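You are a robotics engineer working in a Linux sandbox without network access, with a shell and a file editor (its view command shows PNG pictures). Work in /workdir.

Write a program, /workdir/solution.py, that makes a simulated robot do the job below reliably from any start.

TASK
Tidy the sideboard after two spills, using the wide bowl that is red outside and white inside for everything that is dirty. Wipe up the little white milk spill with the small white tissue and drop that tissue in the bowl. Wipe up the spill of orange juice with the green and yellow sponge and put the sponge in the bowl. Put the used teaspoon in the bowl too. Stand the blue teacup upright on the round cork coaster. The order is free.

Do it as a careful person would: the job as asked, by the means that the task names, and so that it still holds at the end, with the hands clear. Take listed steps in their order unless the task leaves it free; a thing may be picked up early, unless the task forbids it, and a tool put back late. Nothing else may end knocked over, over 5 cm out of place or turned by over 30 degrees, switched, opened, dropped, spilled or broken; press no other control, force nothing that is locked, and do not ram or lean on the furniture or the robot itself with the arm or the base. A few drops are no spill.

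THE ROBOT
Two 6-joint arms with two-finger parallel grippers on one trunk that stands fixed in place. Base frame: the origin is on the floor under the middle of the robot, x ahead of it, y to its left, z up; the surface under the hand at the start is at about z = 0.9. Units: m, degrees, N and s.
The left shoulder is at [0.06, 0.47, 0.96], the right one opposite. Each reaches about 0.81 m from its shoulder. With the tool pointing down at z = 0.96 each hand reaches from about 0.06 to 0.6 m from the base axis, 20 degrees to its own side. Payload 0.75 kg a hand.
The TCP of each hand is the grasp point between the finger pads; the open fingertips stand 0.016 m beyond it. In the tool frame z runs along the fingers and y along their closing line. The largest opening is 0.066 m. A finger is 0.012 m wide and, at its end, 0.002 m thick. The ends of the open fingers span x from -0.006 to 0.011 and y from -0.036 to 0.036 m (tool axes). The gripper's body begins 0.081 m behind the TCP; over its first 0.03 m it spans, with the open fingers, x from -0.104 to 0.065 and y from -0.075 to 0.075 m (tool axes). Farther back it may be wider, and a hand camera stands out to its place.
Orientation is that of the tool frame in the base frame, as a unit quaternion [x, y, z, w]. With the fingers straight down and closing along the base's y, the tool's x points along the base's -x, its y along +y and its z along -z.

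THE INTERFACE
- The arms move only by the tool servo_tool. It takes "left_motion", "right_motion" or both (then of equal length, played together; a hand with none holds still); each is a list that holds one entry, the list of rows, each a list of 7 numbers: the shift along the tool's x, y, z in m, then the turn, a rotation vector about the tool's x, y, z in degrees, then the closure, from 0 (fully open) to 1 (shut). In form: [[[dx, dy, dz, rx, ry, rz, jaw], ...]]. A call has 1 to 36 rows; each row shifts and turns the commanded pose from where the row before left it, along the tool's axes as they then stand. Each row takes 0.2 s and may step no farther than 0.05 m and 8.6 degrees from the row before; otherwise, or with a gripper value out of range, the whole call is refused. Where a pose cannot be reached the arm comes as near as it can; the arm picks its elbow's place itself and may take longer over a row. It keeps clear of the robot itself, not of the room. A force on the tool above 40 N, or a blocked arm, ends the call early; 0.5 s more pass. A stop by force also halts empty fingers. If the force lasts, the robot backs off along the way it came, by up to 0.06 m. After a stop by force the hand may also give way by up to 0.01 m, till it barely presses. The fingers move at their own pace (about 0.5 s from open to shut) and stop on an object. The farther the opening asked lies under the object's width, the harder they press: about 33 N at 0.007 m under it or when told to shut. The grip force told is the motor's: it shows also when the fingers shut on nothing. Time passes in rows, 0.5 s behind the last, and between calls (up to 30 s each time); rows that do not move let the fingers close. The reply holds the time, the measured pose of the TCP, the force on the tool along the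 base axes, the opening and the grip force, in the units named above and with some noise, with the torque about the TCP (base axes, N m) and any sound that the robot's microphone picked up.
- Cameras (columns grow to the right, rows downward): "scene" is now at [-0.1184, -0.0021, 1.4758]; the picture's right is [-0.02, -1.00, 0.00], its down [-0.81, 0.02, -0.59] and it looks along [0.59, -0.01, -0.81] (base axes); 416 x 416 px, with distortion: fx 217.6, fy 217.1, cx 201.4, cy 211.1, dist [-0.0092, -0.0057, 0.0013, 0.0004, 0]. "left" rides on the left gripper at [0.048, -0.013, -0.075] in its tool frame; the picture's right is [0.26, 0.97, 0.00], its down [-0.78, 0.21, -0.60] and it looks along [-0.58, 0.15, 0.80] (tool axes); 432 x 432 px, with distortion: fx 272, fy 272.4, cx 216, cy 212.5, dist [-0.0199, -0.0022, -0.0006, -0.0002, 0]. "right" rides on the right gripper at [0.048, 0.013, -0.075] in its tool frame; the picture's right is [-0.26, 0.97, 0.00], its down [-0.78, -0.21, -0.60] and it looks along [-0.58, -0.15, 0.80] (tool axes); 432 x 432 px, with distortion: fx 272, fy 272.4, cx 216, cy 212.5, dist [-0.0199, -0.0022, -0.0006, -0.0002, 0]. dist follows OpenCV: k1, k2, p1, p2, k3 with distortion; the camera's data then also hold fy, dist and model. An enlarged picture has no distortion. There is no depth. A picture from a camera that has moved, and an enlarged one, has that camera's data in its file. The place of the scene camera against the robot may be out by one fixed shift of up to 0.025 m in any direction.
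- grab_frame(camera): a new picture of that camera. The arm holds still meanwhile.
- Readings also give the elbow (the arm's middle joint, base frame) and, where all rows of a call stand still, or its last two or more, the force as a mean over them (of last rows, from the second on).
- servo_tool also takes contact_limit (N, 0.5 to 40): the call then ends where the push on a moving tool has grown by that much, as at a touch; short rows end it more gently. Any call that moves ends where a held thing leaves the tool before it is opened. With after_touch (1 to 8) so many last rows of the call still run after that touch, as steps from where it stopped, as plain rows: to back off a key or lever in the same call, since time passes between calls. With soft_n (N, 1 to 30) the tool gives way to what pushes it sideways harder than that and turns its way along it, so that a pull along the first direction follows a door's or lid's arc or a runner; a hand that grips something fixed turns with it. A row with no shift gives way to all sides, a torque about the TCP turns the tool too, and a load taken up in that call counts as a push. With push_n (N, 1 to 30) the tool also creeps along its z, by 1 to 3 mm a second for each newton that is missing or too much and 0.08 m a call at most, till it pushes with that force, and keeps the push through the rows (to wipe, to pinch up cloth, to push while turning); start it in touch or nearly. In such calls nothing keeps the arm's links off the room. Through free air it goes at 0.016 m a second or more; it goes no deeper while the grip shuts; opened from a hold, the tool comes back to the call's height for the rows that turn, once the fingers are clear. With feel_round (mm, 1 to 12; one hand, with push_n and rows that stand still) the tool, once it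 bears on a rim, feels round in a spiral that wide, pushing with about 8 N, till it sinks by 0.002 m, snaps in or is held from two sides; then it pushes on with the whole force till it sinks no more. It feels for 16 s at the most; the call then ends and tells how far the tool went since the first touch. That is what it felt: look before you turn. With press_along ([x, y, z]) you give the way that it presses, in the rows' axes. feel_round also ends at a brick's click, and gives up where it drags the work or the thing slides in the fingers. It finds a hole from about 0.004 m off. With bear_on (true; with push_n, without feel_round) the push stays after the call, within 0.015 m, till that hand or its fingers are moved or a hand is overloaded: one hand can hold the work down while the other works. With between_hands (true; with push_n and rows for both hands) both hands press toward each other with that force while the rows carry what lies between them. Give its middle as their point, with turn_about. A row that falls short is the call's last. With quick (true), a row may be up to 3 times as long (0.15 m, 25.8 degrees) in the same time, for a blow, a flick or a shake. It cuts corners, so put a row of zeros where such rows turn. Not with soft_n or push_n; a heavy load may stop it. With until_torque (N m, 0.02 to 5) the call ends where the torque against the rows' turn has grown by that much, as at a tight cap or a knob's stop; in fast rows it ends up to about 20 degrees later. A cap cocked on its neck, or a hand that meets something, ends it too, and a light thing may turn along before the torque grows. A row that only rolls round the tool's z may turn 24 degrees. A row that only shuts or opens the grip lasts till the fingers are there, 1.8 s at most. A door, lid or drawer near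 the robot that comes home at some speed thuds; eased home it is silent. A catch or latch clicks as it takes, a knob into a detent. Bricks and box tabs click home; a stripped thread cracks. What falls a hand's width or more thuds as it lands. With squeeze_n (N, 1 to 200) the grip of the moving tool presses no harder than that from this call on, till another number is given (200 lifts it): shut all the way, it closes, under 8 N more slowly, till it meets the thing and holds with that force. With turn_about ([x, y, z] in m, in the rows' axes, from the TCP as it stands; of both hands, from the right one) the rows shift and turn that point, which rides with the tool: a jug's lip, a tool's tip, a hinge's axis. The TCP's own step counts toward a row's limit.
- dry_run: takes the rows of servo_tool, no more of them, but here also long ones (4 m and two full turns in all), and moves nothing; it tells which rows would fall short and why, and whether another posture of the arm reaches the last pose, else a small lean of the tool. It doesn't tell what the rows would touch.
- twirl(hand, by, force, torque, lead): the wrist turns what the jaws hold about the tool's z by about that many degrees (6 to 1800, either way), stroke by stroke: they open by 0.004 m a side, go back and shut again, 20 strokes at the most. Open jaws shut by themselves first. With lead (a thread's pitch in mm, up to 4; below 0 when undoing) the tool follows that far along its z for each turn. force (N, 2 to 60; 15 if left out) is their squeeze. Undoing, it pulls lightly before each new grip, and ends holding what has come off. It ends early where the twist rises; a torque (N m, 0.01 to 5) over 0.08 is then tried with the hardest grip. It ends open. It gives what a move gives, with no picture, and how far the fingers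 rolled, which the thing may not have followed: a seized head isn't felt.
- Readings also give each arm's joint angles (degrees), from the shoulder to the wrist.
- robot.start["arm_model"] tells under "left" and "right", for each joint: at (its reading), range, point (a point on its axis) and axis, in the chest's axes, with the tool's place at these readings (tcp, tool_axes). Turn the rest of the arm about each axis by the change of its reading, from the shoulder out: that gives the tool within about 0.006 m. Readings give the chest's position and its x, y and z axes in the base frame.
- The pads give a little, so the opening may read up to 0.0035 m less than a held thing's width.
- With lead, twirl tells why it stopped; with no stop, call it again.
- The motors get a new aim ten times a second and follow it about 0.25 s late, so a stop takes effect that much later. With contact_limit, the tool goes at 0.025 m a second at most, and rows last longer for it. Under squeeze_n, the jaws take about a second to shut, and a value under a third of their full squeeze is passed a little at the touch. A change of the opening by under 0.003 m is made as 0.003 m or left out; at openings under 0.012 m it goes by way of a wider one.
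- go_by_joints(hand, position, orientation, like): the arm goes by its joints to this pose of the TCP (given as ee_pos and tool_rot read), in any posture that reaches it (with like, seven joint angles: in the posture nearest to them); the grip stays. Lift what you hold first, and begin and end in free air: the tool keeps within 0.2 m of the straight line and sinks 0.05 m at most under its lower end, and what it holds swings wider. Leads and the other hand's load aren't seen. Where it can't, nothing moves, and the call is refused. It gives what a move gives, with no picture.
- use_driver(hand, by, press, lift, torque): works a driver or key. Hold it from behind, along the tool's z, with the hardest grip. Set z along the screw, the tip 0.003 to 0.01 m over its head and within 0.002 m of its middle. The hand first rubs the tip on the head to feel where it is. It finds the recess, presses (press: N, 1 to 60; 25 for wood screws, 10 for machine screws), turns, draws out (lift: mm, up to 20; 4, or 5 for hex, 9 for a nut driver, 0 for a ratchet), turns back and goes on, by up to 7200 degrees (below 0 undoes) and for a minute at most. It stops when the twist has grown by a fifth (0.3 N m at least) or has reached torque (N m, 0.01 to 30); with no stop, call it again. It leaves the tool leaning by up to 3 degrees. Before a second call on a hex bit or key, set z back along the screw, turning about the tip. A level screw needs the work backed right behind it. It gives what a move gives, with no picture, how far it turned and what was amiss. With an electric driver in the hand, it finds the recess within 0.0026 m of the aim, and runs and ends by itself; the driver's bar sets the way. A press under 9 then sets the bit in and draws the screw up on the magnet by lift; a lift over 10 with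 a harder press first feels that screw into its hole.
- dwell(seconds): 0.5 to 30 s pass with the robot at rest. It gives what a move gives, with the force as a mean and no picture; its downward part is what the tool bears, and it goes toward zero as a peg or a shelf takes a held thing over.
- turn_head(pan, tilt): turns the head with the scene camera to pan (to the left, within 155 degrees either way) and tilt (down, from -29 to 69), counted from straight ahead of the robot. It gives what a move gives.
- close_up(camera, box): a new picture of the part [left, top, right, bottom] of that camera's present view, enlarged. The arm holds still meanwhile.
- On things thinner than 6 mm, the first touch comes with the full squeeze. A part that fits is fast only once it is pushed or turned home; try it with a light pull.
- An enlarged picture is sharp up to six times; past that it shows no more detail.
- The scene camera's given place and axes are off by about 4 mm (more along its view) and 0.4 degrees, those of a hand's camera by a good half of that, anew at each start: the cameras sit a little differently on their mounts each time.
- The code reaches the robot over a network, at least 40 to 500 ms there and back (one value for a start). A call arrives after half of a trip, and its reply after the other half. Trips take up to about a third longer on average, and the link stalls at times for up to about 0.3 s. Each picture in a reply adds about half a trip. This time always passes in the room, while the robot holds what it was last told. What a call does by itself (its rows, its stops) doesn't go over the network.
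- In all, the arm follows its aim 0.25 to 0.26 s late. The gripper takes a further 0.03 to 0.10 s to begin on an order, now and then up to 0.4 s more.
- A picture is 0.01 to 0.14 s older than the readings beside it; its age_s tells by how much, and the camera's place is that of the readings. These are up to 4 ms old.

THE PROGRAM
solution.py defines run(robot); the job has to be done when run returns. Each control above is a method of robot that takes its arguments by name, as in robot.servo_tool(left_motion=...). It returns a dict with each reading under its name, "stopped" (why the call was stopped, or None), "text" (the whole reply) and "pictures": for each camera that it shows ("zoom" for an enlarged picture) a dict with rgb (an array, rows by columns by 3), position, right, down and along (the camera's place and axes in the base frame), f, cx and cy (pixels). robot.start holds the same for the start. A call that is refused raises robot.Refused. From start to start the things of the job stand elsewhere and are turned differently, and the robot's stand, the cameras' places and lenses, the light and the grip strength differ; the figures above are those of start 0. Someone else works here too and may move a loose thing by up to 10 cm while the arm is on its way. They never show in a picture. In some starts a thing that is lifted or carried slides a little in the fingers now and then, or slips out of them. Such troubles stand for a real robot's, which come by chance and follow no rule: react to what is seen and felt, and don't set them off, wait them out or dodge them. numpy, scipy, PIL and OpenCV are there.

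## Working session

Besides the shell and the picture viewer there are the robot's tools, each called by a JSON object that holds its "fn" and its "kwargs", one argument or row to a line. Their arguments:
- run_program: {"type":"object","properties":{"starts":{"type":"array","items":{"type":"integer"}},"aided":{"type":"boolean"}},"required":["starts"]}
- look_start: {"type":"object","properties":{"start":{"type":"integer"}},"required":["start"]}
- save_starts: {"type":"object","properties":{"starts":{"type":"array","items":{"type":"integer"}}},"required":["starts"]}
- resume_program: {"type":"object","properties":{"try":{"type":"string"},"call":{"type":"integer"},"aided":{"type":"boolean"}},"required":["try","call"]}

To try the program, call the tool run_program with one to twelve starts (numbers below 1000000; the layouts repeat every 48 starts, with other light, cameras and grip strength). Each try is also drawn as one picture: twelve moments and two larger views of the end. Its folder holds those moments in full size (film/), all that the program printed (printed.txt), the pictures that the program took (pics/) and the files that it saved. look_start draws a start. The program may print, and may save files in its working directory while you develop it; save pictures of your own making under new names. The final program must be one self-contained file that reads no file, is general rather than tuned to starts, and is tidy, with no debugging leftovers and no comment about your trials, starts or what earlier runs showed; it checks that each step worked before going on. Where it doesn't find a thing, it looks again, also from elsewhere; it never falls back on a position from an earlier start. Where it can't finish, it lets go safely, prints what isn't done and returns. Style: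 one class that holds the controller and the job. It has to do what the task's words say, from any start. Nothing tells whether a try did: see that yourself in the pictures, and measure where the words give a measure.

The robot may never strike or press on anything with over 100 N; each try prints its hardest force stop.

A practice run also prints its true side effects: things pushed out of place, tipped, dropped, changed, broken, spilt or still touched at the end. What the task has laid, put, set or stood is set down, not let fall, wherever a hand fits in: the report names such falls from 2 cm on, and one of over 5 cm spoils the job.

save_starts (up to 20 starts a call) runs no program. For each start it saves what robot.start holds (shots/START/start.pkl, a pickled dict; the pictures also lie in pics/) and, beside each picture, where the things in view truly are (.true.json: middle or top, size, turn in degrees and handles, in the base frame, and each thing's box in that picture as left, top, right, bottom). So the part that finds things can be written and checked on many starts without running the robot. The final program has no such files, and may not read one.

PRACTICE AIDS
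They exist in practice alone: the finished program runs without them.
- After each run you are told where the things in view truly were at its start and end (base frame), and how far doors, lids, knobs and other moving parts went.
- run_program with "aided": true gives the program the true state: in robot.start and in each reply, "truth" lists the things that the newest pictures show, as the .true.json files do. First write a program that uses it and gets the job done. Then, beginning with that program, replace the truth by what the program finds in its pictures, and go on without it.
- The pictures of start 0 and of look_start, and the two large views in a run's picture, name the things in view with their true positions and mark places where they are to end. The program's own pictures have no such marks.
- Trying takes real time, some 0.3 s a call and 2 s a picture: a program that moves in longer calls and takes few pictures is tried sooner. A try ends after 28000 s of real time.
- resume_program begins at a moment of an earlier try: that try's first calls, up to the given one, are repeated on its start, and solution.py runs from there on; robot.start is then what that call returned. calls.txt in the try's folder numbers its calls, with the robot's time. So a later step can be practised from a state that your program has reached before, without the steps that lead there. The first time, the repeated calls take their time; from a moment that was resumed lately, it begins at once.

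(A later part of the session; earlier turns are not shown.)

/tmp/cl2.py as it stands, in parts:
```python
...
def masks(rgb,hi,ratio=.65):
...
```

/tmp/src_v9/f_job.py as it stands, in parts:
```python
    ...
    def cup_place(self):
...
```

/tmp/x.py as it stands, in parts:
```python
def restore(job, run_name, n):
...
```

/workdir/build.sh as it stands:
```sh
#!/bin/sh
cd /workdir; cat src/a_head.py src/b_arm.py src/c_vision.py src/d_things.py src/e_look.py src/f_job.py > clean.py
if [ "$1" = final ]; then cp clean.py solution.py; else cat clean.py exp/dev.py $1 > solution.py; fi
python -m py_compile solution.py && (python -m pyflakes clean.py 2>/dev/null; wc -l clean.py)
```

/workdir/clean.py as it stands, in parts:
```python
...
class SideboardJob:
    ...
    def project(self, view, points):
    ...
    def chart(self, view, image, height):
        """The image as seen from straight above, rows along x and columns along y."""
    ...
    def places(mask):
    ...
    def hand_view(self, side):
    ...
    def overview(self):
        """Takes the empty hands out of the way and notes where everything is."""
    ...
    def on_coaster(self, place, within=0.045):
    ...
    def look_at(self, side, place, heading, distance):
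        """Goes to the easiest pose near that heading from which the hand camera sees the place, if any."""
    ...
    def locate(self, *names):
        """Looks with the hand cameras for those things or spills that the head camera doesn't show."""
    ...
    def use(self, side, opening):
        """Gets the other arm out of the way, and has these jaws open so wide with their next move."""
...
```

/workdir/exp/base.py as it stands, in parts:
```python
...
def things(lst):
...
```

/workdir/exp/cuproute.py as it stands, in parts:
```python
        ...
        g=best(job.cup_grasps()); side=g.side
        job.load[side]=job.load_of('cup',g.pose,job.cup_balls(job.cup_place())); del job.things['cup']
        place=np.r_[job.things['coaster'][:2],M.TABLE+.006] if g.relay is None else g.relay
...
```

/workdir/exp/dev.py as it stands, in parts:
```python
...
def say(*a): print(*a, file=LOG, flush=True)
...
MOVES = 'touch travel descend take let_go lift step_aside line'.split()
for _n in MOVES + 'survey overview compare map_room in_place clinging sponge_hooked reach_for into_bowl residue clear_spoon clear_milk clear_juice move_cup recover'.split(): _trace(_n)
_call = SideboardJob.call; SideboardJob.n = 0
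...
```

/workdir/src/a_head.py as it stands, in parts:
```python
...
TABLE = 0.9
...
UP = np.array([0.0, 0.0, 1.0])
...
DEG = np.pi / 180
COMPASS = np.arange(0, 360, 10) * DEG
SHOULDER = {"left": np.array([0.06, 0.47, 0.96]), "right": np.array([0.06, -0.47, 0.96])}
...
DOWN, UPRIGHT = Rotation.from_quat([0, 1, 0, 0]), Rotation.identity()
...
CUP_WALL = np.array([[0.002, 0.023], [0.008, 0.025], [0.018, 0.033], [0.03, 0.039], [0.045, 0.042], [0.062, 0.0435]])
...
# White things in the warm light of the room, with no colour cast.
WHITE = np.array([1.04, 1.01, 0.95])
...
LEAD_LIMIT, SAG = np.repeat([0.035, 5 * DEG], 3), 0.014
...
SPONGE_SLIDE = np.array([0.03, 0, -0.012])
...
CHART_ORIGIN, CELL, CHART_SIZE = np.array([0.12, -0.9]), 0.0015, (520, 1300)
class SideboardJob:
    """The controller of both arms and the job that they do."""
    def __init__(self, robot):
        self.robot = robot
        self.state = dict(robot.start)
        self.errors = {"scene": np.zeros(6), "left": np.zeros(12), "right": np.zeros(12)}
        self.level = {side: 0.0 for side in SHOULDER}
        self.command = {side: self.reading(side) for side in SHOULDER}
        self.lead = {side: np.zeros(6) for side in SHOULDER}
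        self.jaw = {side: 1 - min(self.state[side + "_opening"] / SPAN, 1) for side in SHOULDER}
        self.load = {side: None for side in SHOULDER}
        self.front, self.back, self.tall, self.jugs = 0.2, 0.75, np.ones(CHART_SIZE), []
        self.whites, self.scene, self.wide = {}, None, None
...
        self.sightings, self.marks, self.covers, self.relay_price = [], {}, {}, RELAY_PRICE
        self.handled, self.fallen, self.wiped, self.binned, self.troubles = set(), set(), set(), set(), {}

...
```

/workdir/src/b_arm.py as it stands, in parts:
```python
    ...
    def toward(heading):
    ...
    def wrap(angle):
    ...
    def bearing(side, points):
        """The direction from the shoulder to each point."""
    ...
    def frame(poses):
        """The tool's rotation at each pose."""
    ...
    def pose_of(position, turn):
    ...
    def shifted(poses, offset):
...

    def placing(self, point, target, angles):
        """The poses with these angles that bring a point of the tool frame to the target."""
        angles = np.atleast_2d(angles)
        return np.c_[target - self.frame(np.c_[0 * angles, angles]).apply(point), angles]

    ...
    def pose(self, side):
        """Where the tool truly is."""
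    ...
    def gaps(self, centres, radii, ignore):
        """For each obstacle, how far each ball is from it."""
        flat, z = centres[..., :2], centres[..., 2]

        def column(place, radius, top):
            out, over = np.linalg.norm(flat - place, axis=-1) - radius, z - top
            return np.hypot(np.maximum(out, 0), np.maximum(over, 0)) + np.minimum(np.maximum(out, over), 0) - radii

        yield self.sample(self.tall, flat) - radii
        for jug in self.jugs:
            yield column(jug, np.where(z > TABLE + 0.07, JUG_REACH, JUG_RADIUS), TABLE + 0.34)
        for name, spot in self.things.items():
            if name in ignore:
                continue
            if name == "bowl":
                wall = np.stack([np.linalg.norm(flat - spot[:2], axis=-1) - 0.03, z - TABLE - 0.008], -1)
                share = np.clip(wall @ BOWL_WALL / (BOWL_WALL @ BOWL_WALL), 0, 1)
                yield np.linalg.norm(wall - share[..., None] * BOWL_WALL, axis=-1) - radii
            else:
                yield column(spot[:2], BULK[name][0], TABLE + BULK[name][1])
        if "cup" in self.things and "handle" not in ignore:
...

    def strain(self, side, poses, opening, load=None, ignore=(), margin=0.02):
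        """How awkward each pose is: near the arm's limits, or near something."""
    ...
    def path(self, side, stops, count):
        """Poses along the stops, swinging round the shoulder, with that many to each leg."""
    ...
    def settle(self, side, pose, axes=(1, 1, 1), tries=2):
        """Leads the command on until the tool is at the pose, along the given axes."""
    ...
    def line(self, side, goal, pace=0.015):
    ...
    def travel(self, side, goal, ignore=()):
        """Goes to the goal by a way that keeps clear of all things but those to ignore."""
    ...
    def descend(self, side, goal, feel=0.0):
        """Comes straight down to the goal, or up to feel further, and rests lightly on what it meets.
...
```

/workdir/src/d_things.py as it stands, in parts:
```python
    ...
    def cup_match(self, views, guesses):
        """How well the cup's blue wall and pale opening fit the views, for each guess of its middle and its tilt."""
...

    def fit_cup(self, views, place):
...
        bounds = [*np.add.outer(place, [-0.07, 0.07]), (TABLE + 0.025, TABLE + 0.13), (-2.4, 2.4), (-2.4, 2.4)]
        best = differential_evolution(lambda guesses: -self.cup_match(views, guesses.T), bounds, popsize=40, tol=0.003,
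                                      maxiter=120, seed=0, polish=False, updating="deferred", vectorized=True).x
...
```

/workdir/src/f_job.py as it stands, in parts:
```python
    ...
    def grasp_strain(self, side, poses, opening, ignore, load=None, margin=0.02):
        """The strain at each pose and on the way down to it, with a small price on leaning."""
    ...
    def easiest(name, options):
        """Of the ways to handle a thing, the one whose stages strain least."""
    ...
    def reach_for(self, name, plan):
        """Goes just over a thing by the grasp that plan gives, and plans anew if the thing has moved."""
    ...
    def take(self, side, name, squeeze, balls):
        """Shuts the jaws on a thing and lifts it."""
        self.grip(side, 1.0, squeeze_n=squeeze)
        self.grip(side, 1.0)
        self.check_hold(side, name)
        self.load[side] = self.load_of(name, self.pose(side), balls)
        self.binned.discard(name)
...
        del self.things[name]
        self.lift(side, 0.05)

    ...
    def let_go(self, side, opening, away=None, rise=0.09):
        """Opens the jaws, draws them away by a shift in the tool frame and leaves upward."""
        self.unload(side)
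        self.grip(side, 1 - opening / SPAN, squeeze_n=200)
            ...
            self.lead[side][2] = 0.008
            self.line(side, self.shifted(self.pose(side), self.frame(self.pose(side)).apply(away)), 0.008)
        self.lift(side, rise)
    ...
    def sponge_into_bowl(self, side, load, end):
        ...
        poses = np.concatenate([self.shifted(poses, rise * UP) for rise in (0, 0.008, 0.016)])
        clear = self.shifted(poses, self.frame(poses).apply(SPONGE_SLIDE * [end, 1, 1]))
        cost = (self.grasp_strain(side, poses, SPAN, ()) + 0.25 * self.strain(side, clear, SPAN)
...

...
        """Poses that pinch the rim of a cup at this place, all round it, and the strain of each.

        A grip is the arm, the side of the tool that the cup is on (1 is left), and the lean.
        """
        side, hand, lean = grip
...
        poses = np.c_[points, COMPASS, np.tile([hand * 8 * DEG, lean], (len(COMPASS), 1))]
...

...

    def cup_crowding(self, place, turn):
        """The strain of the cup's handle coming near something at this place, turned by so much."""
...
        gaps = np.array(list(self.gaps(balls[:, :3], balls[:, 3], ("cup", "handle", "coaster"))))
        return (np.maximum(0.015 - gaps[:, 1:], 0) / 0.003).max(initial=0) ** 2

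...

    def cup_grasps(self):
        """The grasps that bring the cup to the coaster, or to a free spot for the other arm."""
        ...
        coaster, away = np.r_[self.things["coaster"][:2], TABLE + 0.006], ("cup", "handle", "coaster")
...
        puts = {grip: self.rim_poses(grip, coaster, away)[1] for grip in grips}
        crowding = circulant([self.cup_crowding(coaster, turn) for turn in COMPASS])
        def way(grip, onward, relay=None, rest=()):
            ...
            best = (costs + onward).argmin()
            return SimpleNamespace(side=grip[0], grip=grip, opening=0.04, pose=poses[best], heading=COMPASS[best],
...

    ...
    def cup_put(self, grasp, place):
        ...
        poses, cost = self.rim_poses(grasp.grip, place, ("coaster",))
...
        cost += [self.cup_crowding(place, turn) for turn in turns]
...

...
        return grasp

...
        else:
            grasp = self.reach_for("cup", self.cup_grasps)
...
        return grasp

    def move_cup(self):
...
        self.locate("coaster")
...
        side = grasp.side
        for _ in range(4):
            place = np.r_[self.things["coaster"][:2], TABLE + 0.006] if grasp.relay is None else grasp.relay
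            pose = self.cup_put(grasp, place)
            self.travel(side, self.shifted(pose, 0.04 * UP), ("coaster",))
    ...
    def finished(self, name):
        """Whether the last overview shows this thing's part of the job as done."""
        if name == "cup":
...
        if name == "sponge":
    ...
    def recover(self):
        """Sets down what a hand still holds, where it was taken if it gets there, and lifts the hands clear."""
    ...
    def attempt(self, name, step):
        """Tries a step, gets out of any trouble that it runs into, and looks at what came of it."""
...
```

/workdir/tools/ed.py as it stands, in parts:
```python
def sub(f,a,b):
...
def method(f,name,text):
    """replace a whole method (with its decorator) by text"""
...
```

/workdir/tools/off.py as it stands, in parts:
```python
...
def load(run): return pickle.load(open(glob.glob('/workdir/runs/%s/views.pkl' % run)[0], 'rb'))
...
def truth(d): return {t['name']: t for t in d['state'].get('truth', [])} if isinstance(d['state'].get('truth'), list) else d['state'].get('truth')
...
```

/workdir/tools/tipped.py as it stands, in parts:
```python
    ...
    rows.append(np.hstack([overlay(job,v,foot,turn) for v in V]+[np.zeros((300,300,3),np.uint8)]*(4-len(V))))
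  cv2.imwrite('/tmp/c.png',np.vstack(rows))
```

```bash
cd /workdir; ls runs/050_start990; tail -40 runs/050_start990/log.txt | cut -c1-220; sed -n 380,400p runs/050_start990/calls.txt | cut -c1-200; cat tools/ed.py; cat tools/off.py
```

```text
calls.txt
film
film.png
log.txt
moves.txt
pics
printed.txt
solution.py
views.pkl
 983.8 #572 !! reach_for: RuntimeError('the cup was not found')
 983.8 #572 recover  -> 
 988.2 #573 travel right [0.170 -0.660 1.160 h-60 r0 l0] ->  @[0.171 -0.658 1.154 h-59 r1 l-1] g0.0660 F[ -4.   6. -10.]
 988.2 #576 survey  -> bowl[0.372 0.087] coaster[0.567 0.084] sponge[0.393 0.092 0.075] H[-36.] 
 988.2 #576 overview  ->  
 996.1 #577 travel left [0.394 0.145 1.068 h-44 r0 l27] ->  @[0.389 0.153 1.081 h-44 r1 l28] g0.0660 F[-11.   8.  -6.]
 999.3 #580 travel left [0.413 0.235 1.126 h-34 r0 l9] ->  @[0.409 0.241 1.135 h-34 r1 l11] g0.0660 F[-13.   9. -12.]
1006.2 #583 travel left [0.170 0.660 1.160 h60 r0 l0] ->  @[0.168 0.662 1.155 h60 r-2 l-0] g0.0660 F[ -4.  -8. -12.]
1011.3 #584 travel right [0.389 -0.251 1.099 h34 r0 l18] ->  @[0.385 -0.254 1.098 h33 r0 l18] g0.0660 F[-10.  -6.  -8.]
1017.9 #587 travel right [0.170 -0.660 1.160 h-60 r0 l0] ->  @[0.169 -0.660 1.152 h-59 r1 l-1] g0.0660 F[ -3.   7. -11.]
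1022.1 #588 travel left [0.396 0.351 1.126 h-19 r0 l9] ->  @[0.388 0.356 1.137 h-19 r-0 l10] g0.0660 F[-12.   4. -10.]
1028.1 #591 travel left [0.170 0.660 1.160 h60 r0 l0] ->  @[0.167 0.660 1.155 h60 r-2 l-0] g0.0660 F[ -4.  -9. -12.]
1031.8 #592 travel right [0.346 -0.369 1.068 h19 r0 l27] ->  @[0.347 -0.371 1.068 h19 r1 l27] g0.0660 F[10.  3.  7.]
1037.0 #595 travel right [0.170 -0.660 1.160 h-60 r0 l0] ->  @[0.167 -0.661 1.151 h-60 r1 l-1] g0.0660 F[ -3.   7. -11.]
1041.0 #596 travel left [0.238 0.363 1.147 h-31 r0 l0] ->  @[0.237 0.366 1.152 h-31 r0 l1] g0.0660 F[ 8. -5.  9.]
1046.6 #599 travel left [0.170 0.660 1.160 h60 r0 l0] ->  @[0.165 0.661 1.157 h60 r-2 l-0] g0.0660 F[ -4.  -8. -12.]
1050.8 #600 travel right [0.238 -0.363 1.147 h31 r0 l0] ->  @[0.237 -0.365 1.146 h31 r0 l0] g0.0660 F[7. 4. 7.]
1052.0 #602 !! reach_for: RuntimeError('the cup was not found')
1052.0 #602 recover  -> 
1056.4 #603 travel right [0.170 -0.660 1.160 h-60 r0 l0] ->  @[0.168 -0.660 1.152 h-60 r1 l-1] g0.0660 F[ -3.   7. -11.]
1056.4 #606 survey  -> bowl[0.372 0.087] coaster[0.567 0.084] sponge[0.393 0.092 0.077] H[-36.] 
1056.4 #606 overview  ->  
1064.0 #607 travel left [0.394 0.145 1.068 h-44 r0 l27] ->  @[0.387 0.149 1.078 h-44 r1 l28] g0.0660 F[-12.   9.  -6.]
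1067.3 #610 travel left [0.413 0.235 1.126 h-34 r0 l9] ->  @[0.410 0.237 1.137 h-34 r0 l11] g0.0660 F[-14.  10. -13.]
1073.9 #613 travel left [0.170 0.660 1.160 h60 r0 l0] ->  @[0.165 0.662 1.157 h60 r-2 l-0] g0.0660 F[ -3.  -8. -12.]
1079.0 #614 travel right [0.389 -0.251 1.099 h34 r0 l18] ->  @[0.387 -0.252 1.096 h34 r0 l18] g0.0660 F[-10.  -7.  -8.]
1085.5 #617 travel right [0.170 -0.660 1.160 h-60 r0 l0] ->  @[0.170 -0.659 1.151 h-59 r1 l-1] g0.0660 F[ -3.   7. -12.]
1089.8 #618 travel left [0.396 0.351 1.126 h-19 r0 l9] ->  @[0.389 0.357 1.137 h-20 r-0 l11] g0.0660 F[-11.   5.  -9.]
1095.8 #621 travel left [0.170 0.660 1.160 h60 r0 l0] ->  @[0.166 0.661 1.156 h59 r-2 l-0] g0.0660 F[ -3.  -8. -12.]
1099.5 #622 travel right [0.346 -0.369 1.068 h19 r0 l27] ->  @[0.343 -0.367 1.065 h19 r1 l27] g0.0660 F[8. 2. 7.]
1104.8 #625 travel right [0.170 -0.660 1.160 h-60 r0 l0] ->  @[0.169 -0.659 1.152 h-60 r1 l-1] g0.0660 F[ -4.   7. -12.]
1108.8 #626 travel left [0.238 0.363 1.147 h-31 r0 l0] ->  @[0.237 0.362 1.152 h-31 r0 l1] g0.0660 F[ 8. -4.  9.]
1114.4 #629 travel left [0.170 0.660 1.160 h60 r0 l0] ->  @[0.165 0.662 1.156 h60 r-2 l-0] g0.0660 F[ -4.  -9. -11.]
1118.4 #630 travel right [0.238 -0.363 1.147 h31 r0 l0] ->  @[0.240 -0.364 1.145 h31 r0 l0] g0.0660 F[ 7.  4. 10.]
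1119.6 #632 !! reach_for: RuntimeError('the cup was not found')
1119.6 #632 recover  -> 
1124.0 #633 travel right [0.170 -0.660 1.160 h-60 r0 l0] ->  @[0.168 -0.659 1.152 h-60 r1 l-1] g0.0660 F[ -4.   8. -12.]
1124.0 #636 survey  -> bowl[0.372 0.087] coaster[0.567 0.084] sponge[0.393 0.092 0.077] H[-36.] 
1124.0 #636 overview  ->  
done ['spoon', 'tissue', 'sponge'] ['juice', 'milk'] cpu 84
380 554.5 s servo_tool
381 555.4 s servo_tool
382 556.3 s servo_tool
383 557.2 s servo_tool
384 558.1 s servo_tool
385 559.0 s servo_tool
386 559.9 s servo_tool
387 562.4 s servo_tool
388 564.0 s servo_tool
389 565.7 s servo_tool
390 569.6 s servo_tool
391 571.3 s servo_tool
392 573.6 s servo_tool
393 579.2 s servo_tool
394 579.4 s close_up
395 579.7 s close_up
396 580.0 s close_up
397 586.9 s servo_tool
398 588.2 s dwell
399 588.4 s grab_frame
400 590.4 s servo_tool
def sub(f,a,b):
    f='/workdir/src/'+f+'.py' if '/' not in f else f
    s=open(f).read(); assert s.count(a)==1,(f,a[:60],s.count(a)); open(f,'w').write(s.replace(a,b))
def method(f,name,text):
    """replace a whole method (with its decorator) by text"""
    import re
    f='/workdir/src/'+f+'.py'; s=open(f).read()
    m=re.search(r'(    @staticmethod\n)?    def %s\(.*?(?=\n(?:    @staticmethod\n)?    def |\n    # -----|\n\ndef run|\Z)'%name,s,re.S); assert m,name
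    open(f,'w').write(s[:m.start()]+text.lstrip('\n')+s[m.end()+(0 if text else 1):])
"""offline replay helpers"""
import pickle, sys, glob, importlib.util, numpy as np, cv2
from types import SimpleNamespace
sys.path.insert(0, '/workdir/tools')
from montage import montage
np.set_printoptions(suppress=True, linewidth=200, precision=3)
spec = importlib.util.spec_from_file_location('clean', '/workdir/clean.py'); M = importlib.util.module_from_spec(spec); spec.loader.exec_module(M)
def load(run): return pickle.load(open(glob.glob('/workdir/runs/%s/views.pkl' % run)[0], 'rb'))
def job_of(d, job=None):
    if job is None: job = M.SideboardJob(SimpleNamespace(start=d['state']))
    job.state = dict(d['state']); job.errors = dict(d['errors']); job.things = dict(d['things']); job.whites = dict(d.get('whites', {})); job.wiped = set(d.get('wiped', ())); job.handles = list(d.get('handles', ())); job.level = dict(d.get('level', dict(left=0., right=0.)))
    return job
def view_of(job, d):
    p = dict(d['pic']); p['rgb'] = cv2.imdecode(p['rgb'], 1)
    return job.view_of(p, d['cam'])
def bgr(x): return np.ascontiguousarray(np.uint8(np.clip(x, 0, 255))[..., ::-1])
def truth(d): return {t['name']: t for t in d['state'].get('truth', [])} if isinstance(d['state'].get('truth'), list) else d['state'].get('truth')
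TN = {'bowl': 'noodle bowl', 'cup': 'teacup', 'coaster': 'coaster', 'sponge': 'sponge', 'spoon': 'teaspoon', 'tissue': 'small tissue'}
def true_spot(T, n):
    t = T.get(TN[n])
    if t is None: return None
    c = np.array((t.get('centre') or t.get('top'))[:2]); yaw = np.radians(t.get('yaw', 0))
    if n == 'cup': c = c - 0.013 * np.array([np.cos(yaw), np.sin(yaw)])
    return np.r_[c, yaw]
```

```bash
cd /workdir; cat > /tmp/e1.py <<'EOF'
import sys; sys.path.insert(0,'/workdir/tools')
from ed import *
sub('a_head','self.things, self.seen, self.spills, self.handles = {}, set(), {}, []','self.things, self.seen, self.spills, self.handles, self.lie = {}, set(), {}, [], None')
sub('b_arm','''            for handle in self.handles:
                yield column(self.things["cup"][:2] + 0.057 * self.toward(handle)[:2], 0.012, TABLE + 0.058)
''','''            for ball in self.cup_balls(*self.cup_pose())[1:]:
                yield np.linalg.norm(centres - ball[:3], axis=-1) - ball[3] - radii
''')
method('d_things','fit_cup','''
    def fit_cup(self, views, place):
        """Notes the foot, the tilt and the handle of a cup that lies anyhow near this place."""
        bounds = [*np.add.outer(place, [-0.07, 0.07]), (TABLE + 0.025, TABLE + 0.13), (-2.4, 2.4), (-2.4, 2.4)]
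        best = differential_evolution(lambda guesses: -self.cup_match(views, guesses.T), bounds, popsize=40, tol=0.003,
                                      maxiter=120, seed=0, polish=False, updating="deferred", vectorized=True).x
        tilt = Rotation.from_rotvec([*best[3:], 0])
        loop = [best[:3] + tilt.apply(out * self.toward(COMPASS) + up * UP) for out, up in CUP_LOOP]
        blue = sum(ndimage.map_coordinates(view.masks["blue"], self.project(view, ring).T[::-1], float, order=0)
                   for view, ring in product(views, loop))
        self.handles = [COMPASS[ndimage.gaussian_filter1d(blue, 1, mode="wrap").argmax()]]
        self.things["cup"], self.lie = best[:3] * [1, 1, 0], (best[:3] - tilt.apply(0.031 * UP), tilt)
''')
sub('a_head','# White things in','''# Points along the loop of its handle: how far out from the cup's middle, and how far up.
CUP_LOOP = [(0.056, 0.02), (0.066, 0.012), (0.062, 0.0), (0.052, -0.008)]
# White things in''')
method('f_job','rim_poses','''
    def rim_poses(self, grip, place, ignore, tilt=UPRIGHT):
        """Poses that pinch the rim of a cup at this place, all round it, and the strain of each.

        A grip is the arm, the side of the tool that the cup is on (1 is left), and the lean.
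        """
        side, hand, lean = grip
        points = 0.05 * UP - hand * 0.04 * self.toward(COMPASS + np.pi / 2)
        poses = np.c_[points, COMPASS, np.tile([hand * 8 * DEG, lean], (len(COMPASS), 1))]
        poses = self.pose_of(place + tilt.apply(points), tilt * self.frame(poses))
        turned = np.abs(self.wrap(poses[:, 3] - self.bearing(side, place)))
        return poses, self.grasp_strain(side, poses, 0.04, ignore) + 10 * lean ** 2 + turned
''')
method('f_job','cup_balls','''
    def cup_balls(self, place, turn):
        """Balls that cover the body and the handle of a cup with its foot at this place."""
        centres = [0.035 * UP] + [0.045 * UP + 0.057 * self.toward(handle) for handle in self.handles]
        return np.c_[place + turn.apply(centres), [0.04] + [0.013] * len(self.handles)]
''')
sub('f_job','balls = self.cup_balls(place, turn)\n','balls = self.cup_balls(place, Rotation.from_rotvec(turn * UP))\n')
method('f_job','cup_place','''
    def cup_pose(self):
        """Where the cup's foot is, and how the cup is tilted."""
        spot = self.things["cup"]
        return self.lie or (np.r_[spot[:2], TABLE + 0.006 * self.on_coaster(spot)], UPRIGHT)
''')
sub('f_job','''        picks = {grip: self.rim_poses(grip, self.cup_place(), ("cup", "coaster")) for grip in grips}
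''','''        place, tilt = self.cup_pose()
        picks = {grip: self.rim_poses(grip, place, ("cup", "coaster"), tilt) for grip in grips}
''')
sub('f_job','''opening=0.04, pose=poses[best], relay=relay,
                                   costs=[costs[best], onward[best], *rest])''','''opening=0.04, pose=poses[best], heading=COMPASS[best],
                                   relay=relay, costs=[costs[best], onward[best], *rest])''')
sub('f_job','turns = COMPASS - grasp.pose[3]','turns = COMPASS - grasp.heading')
sub('f_job','''    def move_cup(self):
        """Takes the cup by its rim and stands it on the coaster, or on the way to it."""
        self.locate("coaster")
        grasp = self.reach_for("cup", self.cup_grasps)
        side = grasp.side
        self.descend(side, grasp.pose)
        self.take(side, "cup", 25, self.cup_balls(self.cup_place()))
''','''    def reach_for_fallen_cup(self, place):
        """Looks from several sides how the cup lies, and brings the jaws over its rim along its axis."""
        self.things["cup"], self.handles, views = np.r_[place, 0], [], [self.scene]
        for side, swing in product(SHOULDER, (-35, 35)):
            if self.look_at(side, place, self.bearing(side, place) + swing * DEG, 0.3):
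                views.append(self.hand_view(side))
        for distance in (0.09, 0.05):
            self.fit_cup(views, place)
            grasp = self.easiest("cup", self.cup_grasps())
            before = self.shifted(grasp.pose, self.lie[1].apply(distance * UP))
            self.use(grasp.side, 0.05)
            self.travel(grasp.side, before)
            self.settle(grasp.side, before)
            views.append(self.hand_view(grasp.side))
        self.line(grasp.side, grasp.pose, 0.006)
        self.settle(grasp.side, grasp.pose)
        return grasp

    def take_cup(self):
        """Takes the cup by its rim; one that has slipped or doesn't show upright any more may lie anyhow."""
        self.lie = None
        blue = self.places(self.chart(self.scene, self.scene.masks["blue"], TABLE + 0.04) > 0.5)
        blue = blue[(blue[:, 0] > self.front) & (blue[:, 0] < self.back)]
        if "cup" in self.fallen | (self.handled - self.seen) and len(blue) * CELL ** 2 > 3e-4:
            grasp = self.reach_for_fallen_cup(np.median(blue, 0))
        else:
            grasp = self.reach_for("cup", self.cup_grasps)
            self.descend(grasp.side, grasp.pose)
        self.take(grasp.side, "cup", 25, self.cup_balls(*self.cup_pose()))
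        self.lie = None
        return grasp

    def move_cup(self):
        """Stands the cup on the coaster, or on the way to it."""
        self.locate("coaster")
        grasp = self.take_cup()
        side = grasp.side
''')
sub('f_job','''        self.binned.discard(name)
        del self.things[name]''','''        self.binned.discard(name)
        self.fallen.discard(name)
        del self.things[name]''')
sub('f_job','return name in self.seen and self.on_coaster(self.things[name], 0.015)','return name in self.seen - self.fallen and self.on_coaster(self.things[name], 0.015)')
EOF
python /tmp/e1.py && cat > exp/right.py <<'EOF'

def experiment(job):
    import os
    restore(job, RUN, CALL)
    job.fallen.add('cup'); job.things.pop('cup', None)
    job.recover(); job.overview()
    for _ in range(4):
        if not job.finished('cup'):
            job.attempt('cup', job.move_cup); say('trouble', job.troubles['cup'])
    say('finished', job.finished('cup'))
_fit = SideboardJob.fit_cup
def _f(self, views, place):
    _fit(self, views, place)
    t = [t for t in self.state.get('truth', []) if t['name'] == 'teacup']
    say('   FIT', len(views), place, self.lie[0] + self.lie[1].apply(0.031 * UP), np.degrees(self.lie[1].as_rotvec()), np.degrees(self.lie[1].magnitude()).round(), np.degrees(self.handles), t and (t[0]['centre'], t[0].get('tilt'), t[0].get('yaw')))
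SideboardJob.fit_cup = _f
EOF
echo "RUN, CALL = '050_start990', 396" > /tmp/which.py; cat exp/resume.py exp/right.py /tmp/which.py > /tmp/x.py; ./build.sh /tmp/x.py; grep -n "#38[5-9]\|#39[0-6]" runs/050_start990/log.txt | cut -c1-200
```

```text
1624 clean.py
219: 559.9 #386 descend right [0.323 -0.199 0.950 h40 r-8 l0] ->  @[0.323 -0.199 0.949 h40 r-8 l0] g0.0398 F[2. 1. 7.]
220: 565.7 #389 lift right 0.050 ->  @[0.321 -0.200 0.996 h40 r-8 l-3] g0.0025 F[ -1.   1. -11.]
221: 565.7 #389 take right cup 25 arr(2, 4) ->  @[0.321 -0.200 0.996 h40 r-8 l-3] g0.0025 F[ -1.   1. -11.]
223: 569.6 #390 !! travel: RuntimeError('the cup slipped out of the hand')
224: 573.6 #392 lift right 0.090 ->  @[0.281 -0.106 1.107 h49 r-8 l1] g0.0400 F[ -8. -17. -13.]
225: 573.6 #392 let_go right 0.040 ->  @[0.281 -0.106 1.107 h49 r-8 l1] g0.0400 F[ -8. -17. -13.]
226: 573.6 #392 recover  -> 
227: 579.2 #393 travel right [0.170 -0.660 1.160 h-60 r0 l0] ->  @[0.170 -0.661 1.154 h-60 r1 l-1] g0.0400 F[ -4.   7. -10.]
228: 579.2 #396 survey  -> bowl[0.372 0.087] coaster[0.567 0.084] sponge[0.393 0.092 0.076] H[-36.] 
229: 579.2 #396 overview  ->  
```

{"fn": "resume_program", "kwargs": {
  "try": "050_start990",
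  "call": 396,
  "aided": true
}}

```text
start 990: the program ran to its end; ended at 689 s after 53 calls; force stops 0; side effects: noodle bowl tipped; noodle bowl was pushed out of place; picture: runs/051_start990/film.png
truly, at the start (base frame, m): small tissue middle [0.409, -0.083, 0.905], its own corners [[0.348, -0.063, 0.9], [0.39, -0.151, 0.9], [0.475, -0.113, 0.906], [0.429, -0.017, 0.9]], 92% lying open; noodle bowl middle [0.37, 0.09, 0.942], turned -90.0 degrees; teaspoon middle [0.576, 0.283, 0.907], turned 18.0 degrees; sponge middle [0.301, 0.242, 0.916]; teacup middle [0.358, -0.234, 0.931], turned -34.0 degrees; coaster top [0.566, 0.088, 0.906], turned 111.0 degrees; purple towel middle [0.578, -0.568, 1.111], its own corners [[0.589, -0.306, 0.903], [0.48, -0.881, 0.906], [0.689, -0.922, 1.101], [0.701, -0.26, 1.101]], 24% lying open; spare vacuum jug middle [0.595, -0.405, 1.067], turned 107.0 degrees; spare vacuum jug middle [0.595, -0.58, 1.067], turned 107.0 degrees; coaster middle [0.566, 0.088, 0.903], turned 111.0 degrees; spare vacuum jug middle [0.594, -0.755, 1.055], turned 107.0 degrees
truly, at the end (base frame, m): small tissue middle [0.35, 0.066, 0.916], its own corners [[0.331, 0.074, 0.919], [0.36, 0.061, 0.93], [0.334, 0.061, 0.918], [0.355, 0.057, 0.909]], 7% lying open; noodle bowl middle [0.354, 0.063, 0.953], turned -58.0 degrees; teaspoon middle [0.309, 0.021, 0.925], turned 54.0 degrees; sponge middle [0.362, 0.022, 0.942]; teacup middle [0.575, 0.084, 0.937], turned -43.0 degrees; water jug lid middle [0.552, 0.62, 1.226], turned to -0.0 degrees (shut 0.0, open 80.0); water jug middle [0.532, 0.624, 1.058], turned -11.0 degrees; purple towel middle [0.578, -0.568, 1.111], its own corners [[0.589, -0.306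, 0.903], [0.48, -0.881, 0.906], [0.689, -0.922, 1.101], [0.701, -0.26, 1.101]], 24% lying open; spare vacuum jug middle [0.595, -0.58, 1.067], turned 107.0 degrees; spare vacuum jug middle [0.594, -0.755, 1.055], turned 107.0 degrees
truly, parts that move: water jug lid turns from 0 (shut) to 80 (open) degrees: -0 at the start, -0 to -0 on the way, -0 at the end; jug end drawer slides from 0 (shut) to 268 (open) mm: 0 at the start, 0 to 0 on the way, 0 at the end; centre drawer slides from 0 (shut) to 268 (open) mm: 0 at the start, 0 to 0 on the way, 0 at the end
```

```bash
cd /workdir; cut -c1-240 runs/051_start990/log.txt
```

```text
 580.0 #0 map_room  -> front 0.222 jugs [array([0.557, 0.641])]
 580.0 #0 recover  -> 
 580.0 #3 survey  -> bowl[0.372 0.087] coaster[0.567 0.084] sponge[0.392 0.092 0.074] H[-36.] 
 580.0 #3 overview  ->  
 590.2 #4 travel left [0.324 0.031 1.079 h-101 r11 l15] ->  @[0.321 0.033 1.069 h-101 r10 l14] g0.0660 F[-10.  16.  -9.]
 596.2 #7 travel left [0.203 -0.002 1.057 h-31 r-16 l22] ->  @[0.204 -0.005 1.033 h-30 r-14 l20] g0.0660 F[  5. -19.   3.]
 603.6 #10 travel left [0.170 0.660 1.160 h60 r0 l0] ->  @[0.169 0.657 1.158 h60 r-0 l0] g0.0660 F[ -4.  -9. -12.]
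 607.9 #11 travel right [0.227 -0.149 1.113 h18 r0 l0] ->  @[0.225 -0.152 1.106 h18 r-1 l-0] g0.0660 F[ -7. -11. -11.]
 612.6 #14 travel right [0.321 -0.219 1.113 h88 r-0 l0] ->  @[0.320 -0.221 1.108 h88 r-0 l-1] g0.0660 F[-11.  -9. -10.]
   FIT 5 [ 0.324 -0.117] [ 0.333 -0.113  0.934] [-48.124  32.548   0.   ] 58.0 [30.] ([0.34, -0.114, 0.929], 58, -12.0)
 624.2 #17 travel right [0.170 -0.660 1.160 h-60 r0 l0] ->  @[0.168 -0.660 1.156 h-59 r-0 l-0] g0.0660 F[ -2.   7. -11.]
 635.4 #19 travel left [0.356 -0.010 0.983 h54 r-18 l-19] ->  @[0.356 -0.003 0.977 h54 r-17 l-18] g0.0500 F[-10.  16.  -2.]
   FIT 6 [ 0.324 -0.117] [ 0.333 -0.113  0.934] [-48.115  32.719   0.   ] 58.0 [40.] ([0.34, -0.114, 0.929], 58, -12.0)
 645.5 #24 travel left [0.337 -0.038 0.961 h54 r-18 l-19] ->  @[0.331 -0.037 0.956 h54 r-16 l-19] g0.0498 F[-11.  15.  -0.]
 651.3 #29 line left [0.313 -0.073 0.935 h54 r-18 l-19] 0.006 ->  @[0.320 -0.068 0.932 h55 r-18 l-19] g0.0500 F[-9. 20. -0.]
 658.3 #33 lift left 0.050 ->  @[0.306 -0.061 0.955 h54 r-16 l-18] g0.0055 F[ 13. -23.  -2.]
 658.3 #33 take left cup 25 arr(2, 4) ->  @[0.306 -0.061 0.955 h54 r-16 l-18] g0.0055 F[ 13. -23.  -2.]
 668.2 #35 travel left [0.587 0.118 0.996 h-30 r-8 l40] (coaster) ->  @[0.582 0.118 0.982 h-30 r-7 l38] g0.0050 F[-19.  12.  -4.]
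 668.2 #38 survey  -> sponge[0.375 0.013 0.604] H[40.] 
 671.3 #40 line left [0.587 0.118 0.977 h-30 r-8 l40] 0.010 ->  @[0.590 0.117 0.970 h-30 r-8 l41] g0.0040 F[ 3. -2.  4.]
 678.1 #47 descend left [0.587 0.118 0.956 h-30 r-8 l40] ->  @[0.587 0.120 0.962 h-30 r-8 l40] g0.0040 F[-6.  6.  4.]
 682.1 #49 lift left 0.090 ->  @[0.567 0.128 1.018 h-31 r-7 l35] g0.0400 F[ 1. -0. -9.]
 682.1 #49 let_go left 0.040 ->  @[0.567 0.128 1.018 h-31 r-7 l35] g0.0400 F[ 1. -0. -9.]
 682.1 #49 move_cup  ->  cpu9.2
 688.4 #50 travel left [0.170 0.660 1.160 h60 r0 l0] ->  @[0.169 0.655 1.157 h60 r-0 l0] g0.0400 F[ -4.  -8. -12.]
 688.4 #53 survey  -> cup[0.566 0.088] sponge[0.374 0.012 0.603] H[-39.] 
 688.4 #53 overview  ->  
trouble it didn't end as it should
finished True
```

View /workdir/runs/051_start990/film.png

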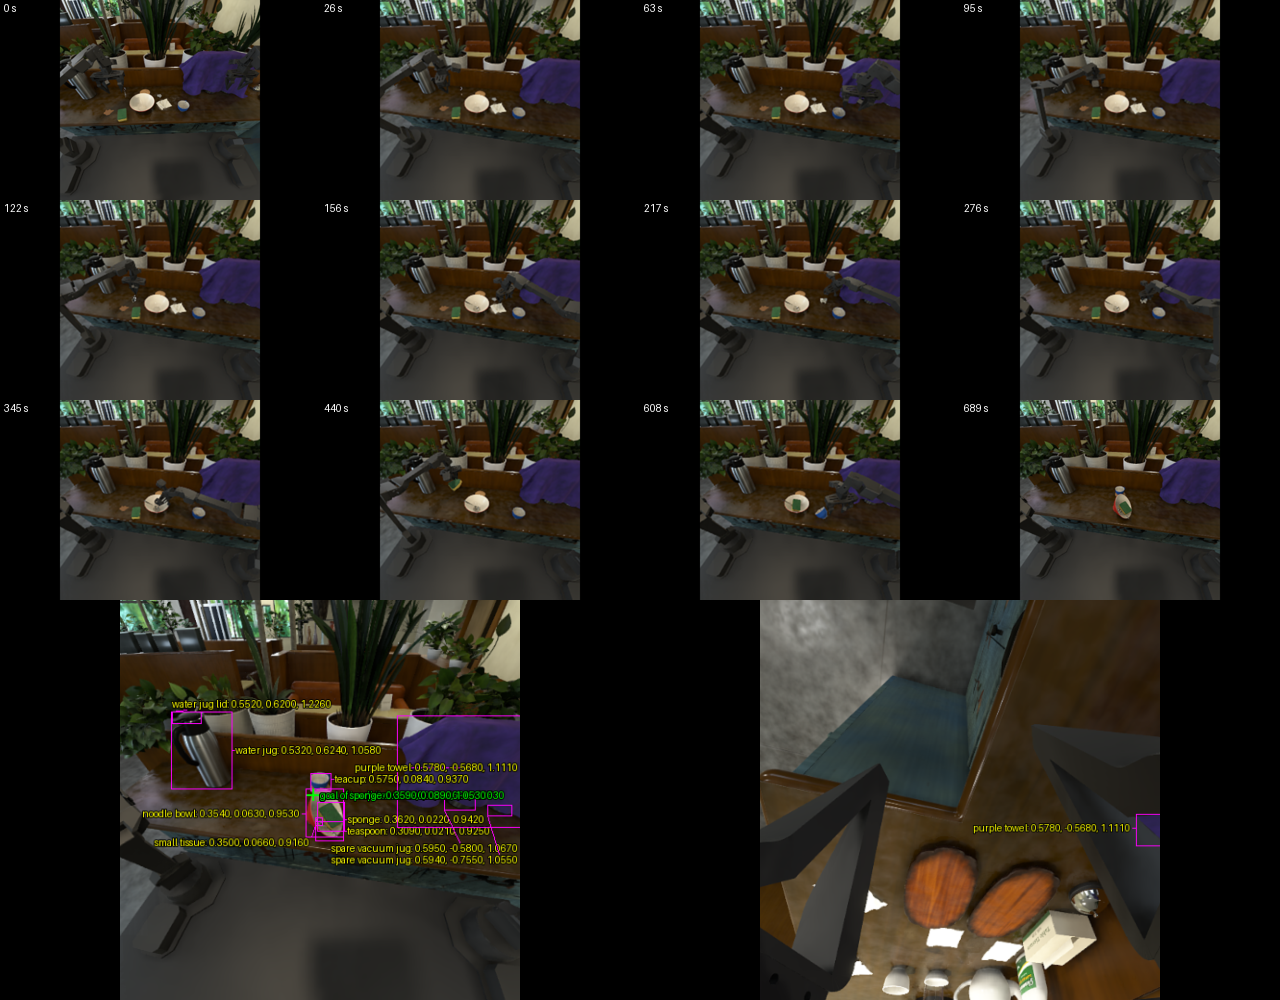

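```bash
cd /workdir; cat runs/051_start990/moves.txt | cut -c1-160 | sed -n 7,30p; cat > /tmp/v.py <<'EOF'
import sys; sys.path.insert(0,'/workdir/tools')
from off import *
from tipped import overlay
D=load(sys.argv[1]); ims=[]
for d in D:
    if d['cam']!='scene':
        im=cv2.imdecode(d['pic']['rgb'],1)[...,::-1].copy(); cv2.putText(im,'%d %s'%(d['n'],d['cam']),(5,20),0,.7,(0,255,255),2); ims.append(im)
    t=truth(d); print(d['n'],d['cam'],[(k,t[k]['centre'],t[k].get('tilt')) for k in ('noodle bowl','teacup') if t and k in t])
ims=ims[:9]; ims+= [np.zeros_like(ims[0])]*(-len(ims)%3)
cv2.imwrite('/tmp/c.png',np.vstack([np.hstack(ims[i:i+3]) for i in range(0,len(ims),3)]))
EOF
python /tmp/v.py 051_start990
```

```text
18 632.3 l rows 36 [0.301 0.290 1.175 h76 r-16 l-18] lead [0. 0. 0. 0. 0. 0.] F [-0.  1. -8.] g0.0500
19 635.4 l rows 12 [0.356 -0.003 0.977 h54 r-17 l-18] lead [0. 0. 0. 0. 0. 0.] F [-10.  16.  -2.] g0.0500
20 636.3 l rows 1 [0.358 -0.009 0.980 h54 r-18 l-19] lead [ 0. -7.  6. -1. -0. -0.] F [-11.  18.  -2.] g0.0500
21 637.2 l rows 1 [0.357 -0.011 0.981 h54 r-18 l-19] lead [-2. -8.  9. -2. -0. -0.] F [-9. 16. -3.] g0.0500
24 645.5 l rows 12 [0.331 -0.037 0.956 h54 r-16 l-19] lead [0. 0. 0. 0. 0. 0.] F [-11.  15.  -0.] g0.0498
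25 646.5 l rows 1 [0.335 -0.039 0.957 h54 r-17 l-19] lead [ 6. -1.  5. -1. -1. -0.] F [-12.  12.  -1.] g0.0498
26 647.5 l rows 1 [0.338 -0.040 0.958 h54 r-18 l-19] lead [ 8.  1.  9. -2. -1.  1.] F [-2. -1.  2.] g0.0498
29 651.3 l rows 8 [0.320 -0.068 0.932 h55 r-18 l-19] lead [ 8.  1.  9. -2. -1.  1.] F [-9. 20. -0.] g0.0500
30 652.2 l rows 1 [0.314 -0.074 0.935 h55 r-18 l-19] lead [ 1. -4. 12. -2. -0.  0.] F [-10.  22.  -2.] g0.0500
31 655.1 l rows 4 [0.313 -0.075 0.936 h54 r-18 l-19] lead [ 1. -4. 12. -2. -0.  0.] F [-6. 12.  0.] g0.0057
32 656.6 l rows 4 [0.313 -0.075 0.936 h54 r-18 l-19] lead [ 1. -4. 12. -2. -0.  0.] F [-6. 12.  2.] g0.0057
33 658.3 l rows 5 [0.306 -0.061 0.955 h54 r-16 l-18] lead [ 1. -4.  5. -2. -0.  0.] F [ 13. -23.  -2.] g0.0055
34 666.3 l rows 36 [0.496 0.179 1.090 h-30 r-7 l38] lead [0. 0. 0. 0. 0. 0.] F [-14.  10.  -7.] g0.0050
35 668.2 l rows 6 [0.582 0.118 0.982 h-30 r-7 l38] lead [0. 0. 0. 0. 0. 0.] F [-19.  12.  -4.] g0.0050
39 670.3 l rows 1 [0.589 0.117 0.977 h-30 r-8 l41] lead [ 4.  1.  0. -1. -1.  1.] F [ 4. -3.  5.] g0.0043
40 671.3 l rows 1 [0.590 0.117 0.970 h-30 r-8 l41] lead [ 4.  1.  0. -1. -1.  1.] F [ 3. -2.  4.] g0.0040
41 672.2 l rows 1 [0.589 0.117 0.965 h-30 r-8 l41] lead [ 3.  1.  0. -1. -1.  0.] F [-3.  1.  2.] g0.0040
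42 673.1 l rows 1 [0.589 0.118 0.962 h-30 r-8 l41] lead [ 2.  2.  0. -1. -0.  0.] F [10. -7. 10.] g0.0040
43 674.2 l rows 1 [0.589 0.118 0.962 h-29 r-8 l41] lead [ 1.  2.  0. -1. -0.  0.] F [ 7. -3. 10.] g0.0040
44 675.1 l rows 1 [0.589 0.119 0.962 h-30 r-8 l41] lead [-0.  2.  0. -0.  0. -0.] F [10. -6. 13.] g0.0040
45 676.0 l rows 1 [0.589 0.118 0.962 h-30 r-8 l41] lead [-2.  2.  0. -0.  0. -0.] F [12. -6. 16.] g0.0040
46 677.0 l rows 1 [0.589 0.119 0.962 h-30 r-8 l41] lead [-3.  2.  0.  0.  1. -0.] F [ 5. -0. 14.] g0.0040
47 678.1 l rows 1 [0.587 0.120 0.962 h-30 r-8 l40] lead [-3.  2.  0.  0.  1. -0.] F [-6.  6.  4.] g0.0040
48 679.8 l rows 4 [0.585 0.119 0.959 h-30 r-8 l39] lead [-3.  2.  0.  0.  1. -0.] F [1. 0. 4.] g0.0400
3 scene [('noodle bowl', [0.37, 0.09, 0.942], 0), ('teacup', [0.34, -0.114, 0.929], 58)]
6 left [('noodle bowl', [0.37, 0.09, 0.942], 0), ('teacup', [0.34, -0.114, 0.929], 58)]
9 left [('noodle bowl', [0.37, 0.09, 0.942], 0), ('teacup', [0.34, -0.114, 0.929], 58)]
13 right [('noodle bowl', [0.37, 0.09, 0.942], 0), ('teacup', [0.34, -0.114, 0.929], 58)]
16 right [('noodle bowl', [0.37, 0.09, 0.942], 0), ('teacup', [0.34, -0.114, 0.929], 58)]
23 left [('noodle bowl', [0.356, 0.076, 0.95], 17), ('teacup', [0.34, -0.114, 0.929], 58)]
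28 left [('noodle bowl', [0.357, 0.078, 0.954], 34), ('teacup', [0.34, -0.114, 0.929], 58)]
38 scene [('noodle bowl', [0.354, 0.063, 0.953], 50), ('teacup', [0.564, 0.079, 0.96], 5)]
53 scene [('noodle bowl', [0.354, 0.063, 0.953], 50), ('teacup', [0.575, 0.084, 0.937], 0)]
```

View /tmp/c.png

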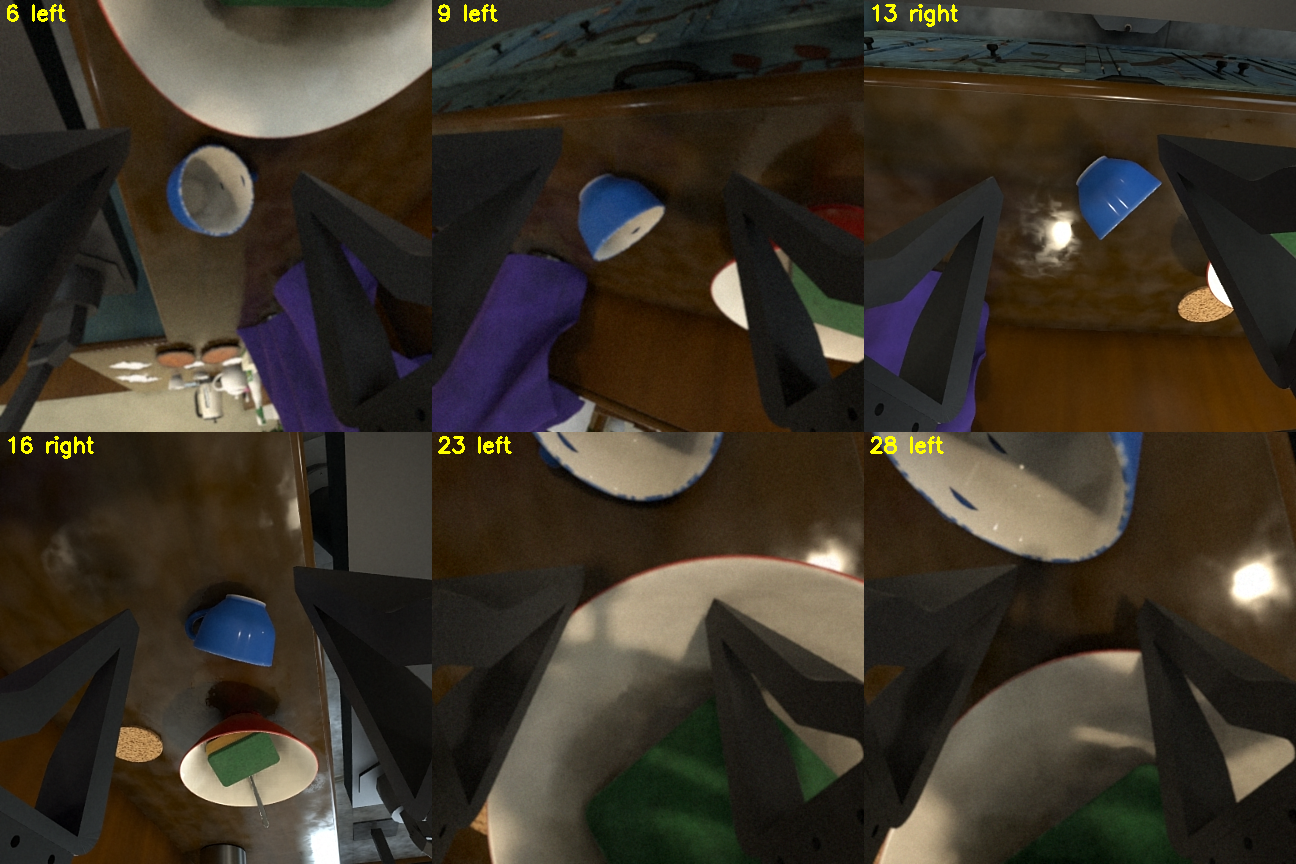

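```bash
cd /workdir; cat > /tmp/e2.py <<'EOF'
import sys; sys.path.insert(0,'/workdir/tools')
from ed import *
sub('b_arm','''    def placing(self''','''    def slid(self, poses, shift):
        """The poses after a shift in their own tool frames."""
        return self.shifted(poses, self.frame(poses).apply(shift))

    def placing(self''')
sub('f_job','self.line(side, self.shifted(self.pose(side), self.frame(self.pose(side)).apply(away)), 0.008)','self.line(side, self.slid(self.pose(side), away), 0.008)')
sub('f_job','clear = self.shifted(poses, self.frame(poses).apply(SPONGE_SLIDE * [end, 1, 1]))','clear = self.slid(poses, SPONGE_SLIDE * [end, 1, 1])')
sub('f_job','''        turned = np.abs(self.wrap(poses[:, 3] - self.bearing(side, place)))
        return poses, self.grasp_strain(side, poses, 0.04, ignore) + 10 * lean ** 2 + turned
''','''        cost = self.grasp_strain(side, poses, 0.04, ignore)
        if tilt is not UPRIGHT:
            cost += self.strain(side, self.slid(poses, -0.055 * UP), 0.05, None, ignore)
        return poses, cost + 10 * lean ** 2 + np.abs(self.wrap(poses[:, 3] - self.bearing(side, place)))
''')
method('f_job','reach_for_fallen_cup','''
    def reach_for_fallen_cup(self, place):
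        """Looks from several sides how the cup lies, and slides the jaws over its rim."""
        self.things["cup"], self.handles, views = np.r_[place, 0], [], [self.scene]
        for side, swing in product(SHOULDER, (-35, 35)):
            if self.look_at(side, place, self.bearing(side, place) + swing * DEG, 0.3):
                views.append(self.hand_view(side))
        self.fit_cup(views, place)
        grasp = self.easiest("cup", self.cup_grasps())
        side, before = grasp.side, self.slid(grasp.pose, -0.055 * UP)
        self.use(side, 0.05)
        self.travel(side, self.shifted(before, SAG * UP))
        self.settle(side, before)
        self.line(side, grasp.pose, 0.006)
        self.settle(side, grasp.pose)
        return grasp
''')
EOF
python /tmp/e2.py; sed -i 's/reach_for into_bowl/reach_for reach_for_fallen_cup into_bowl/' exp/dev.py; ./build.sh /tmp/x.py
```

```text
1628 clean.py
```

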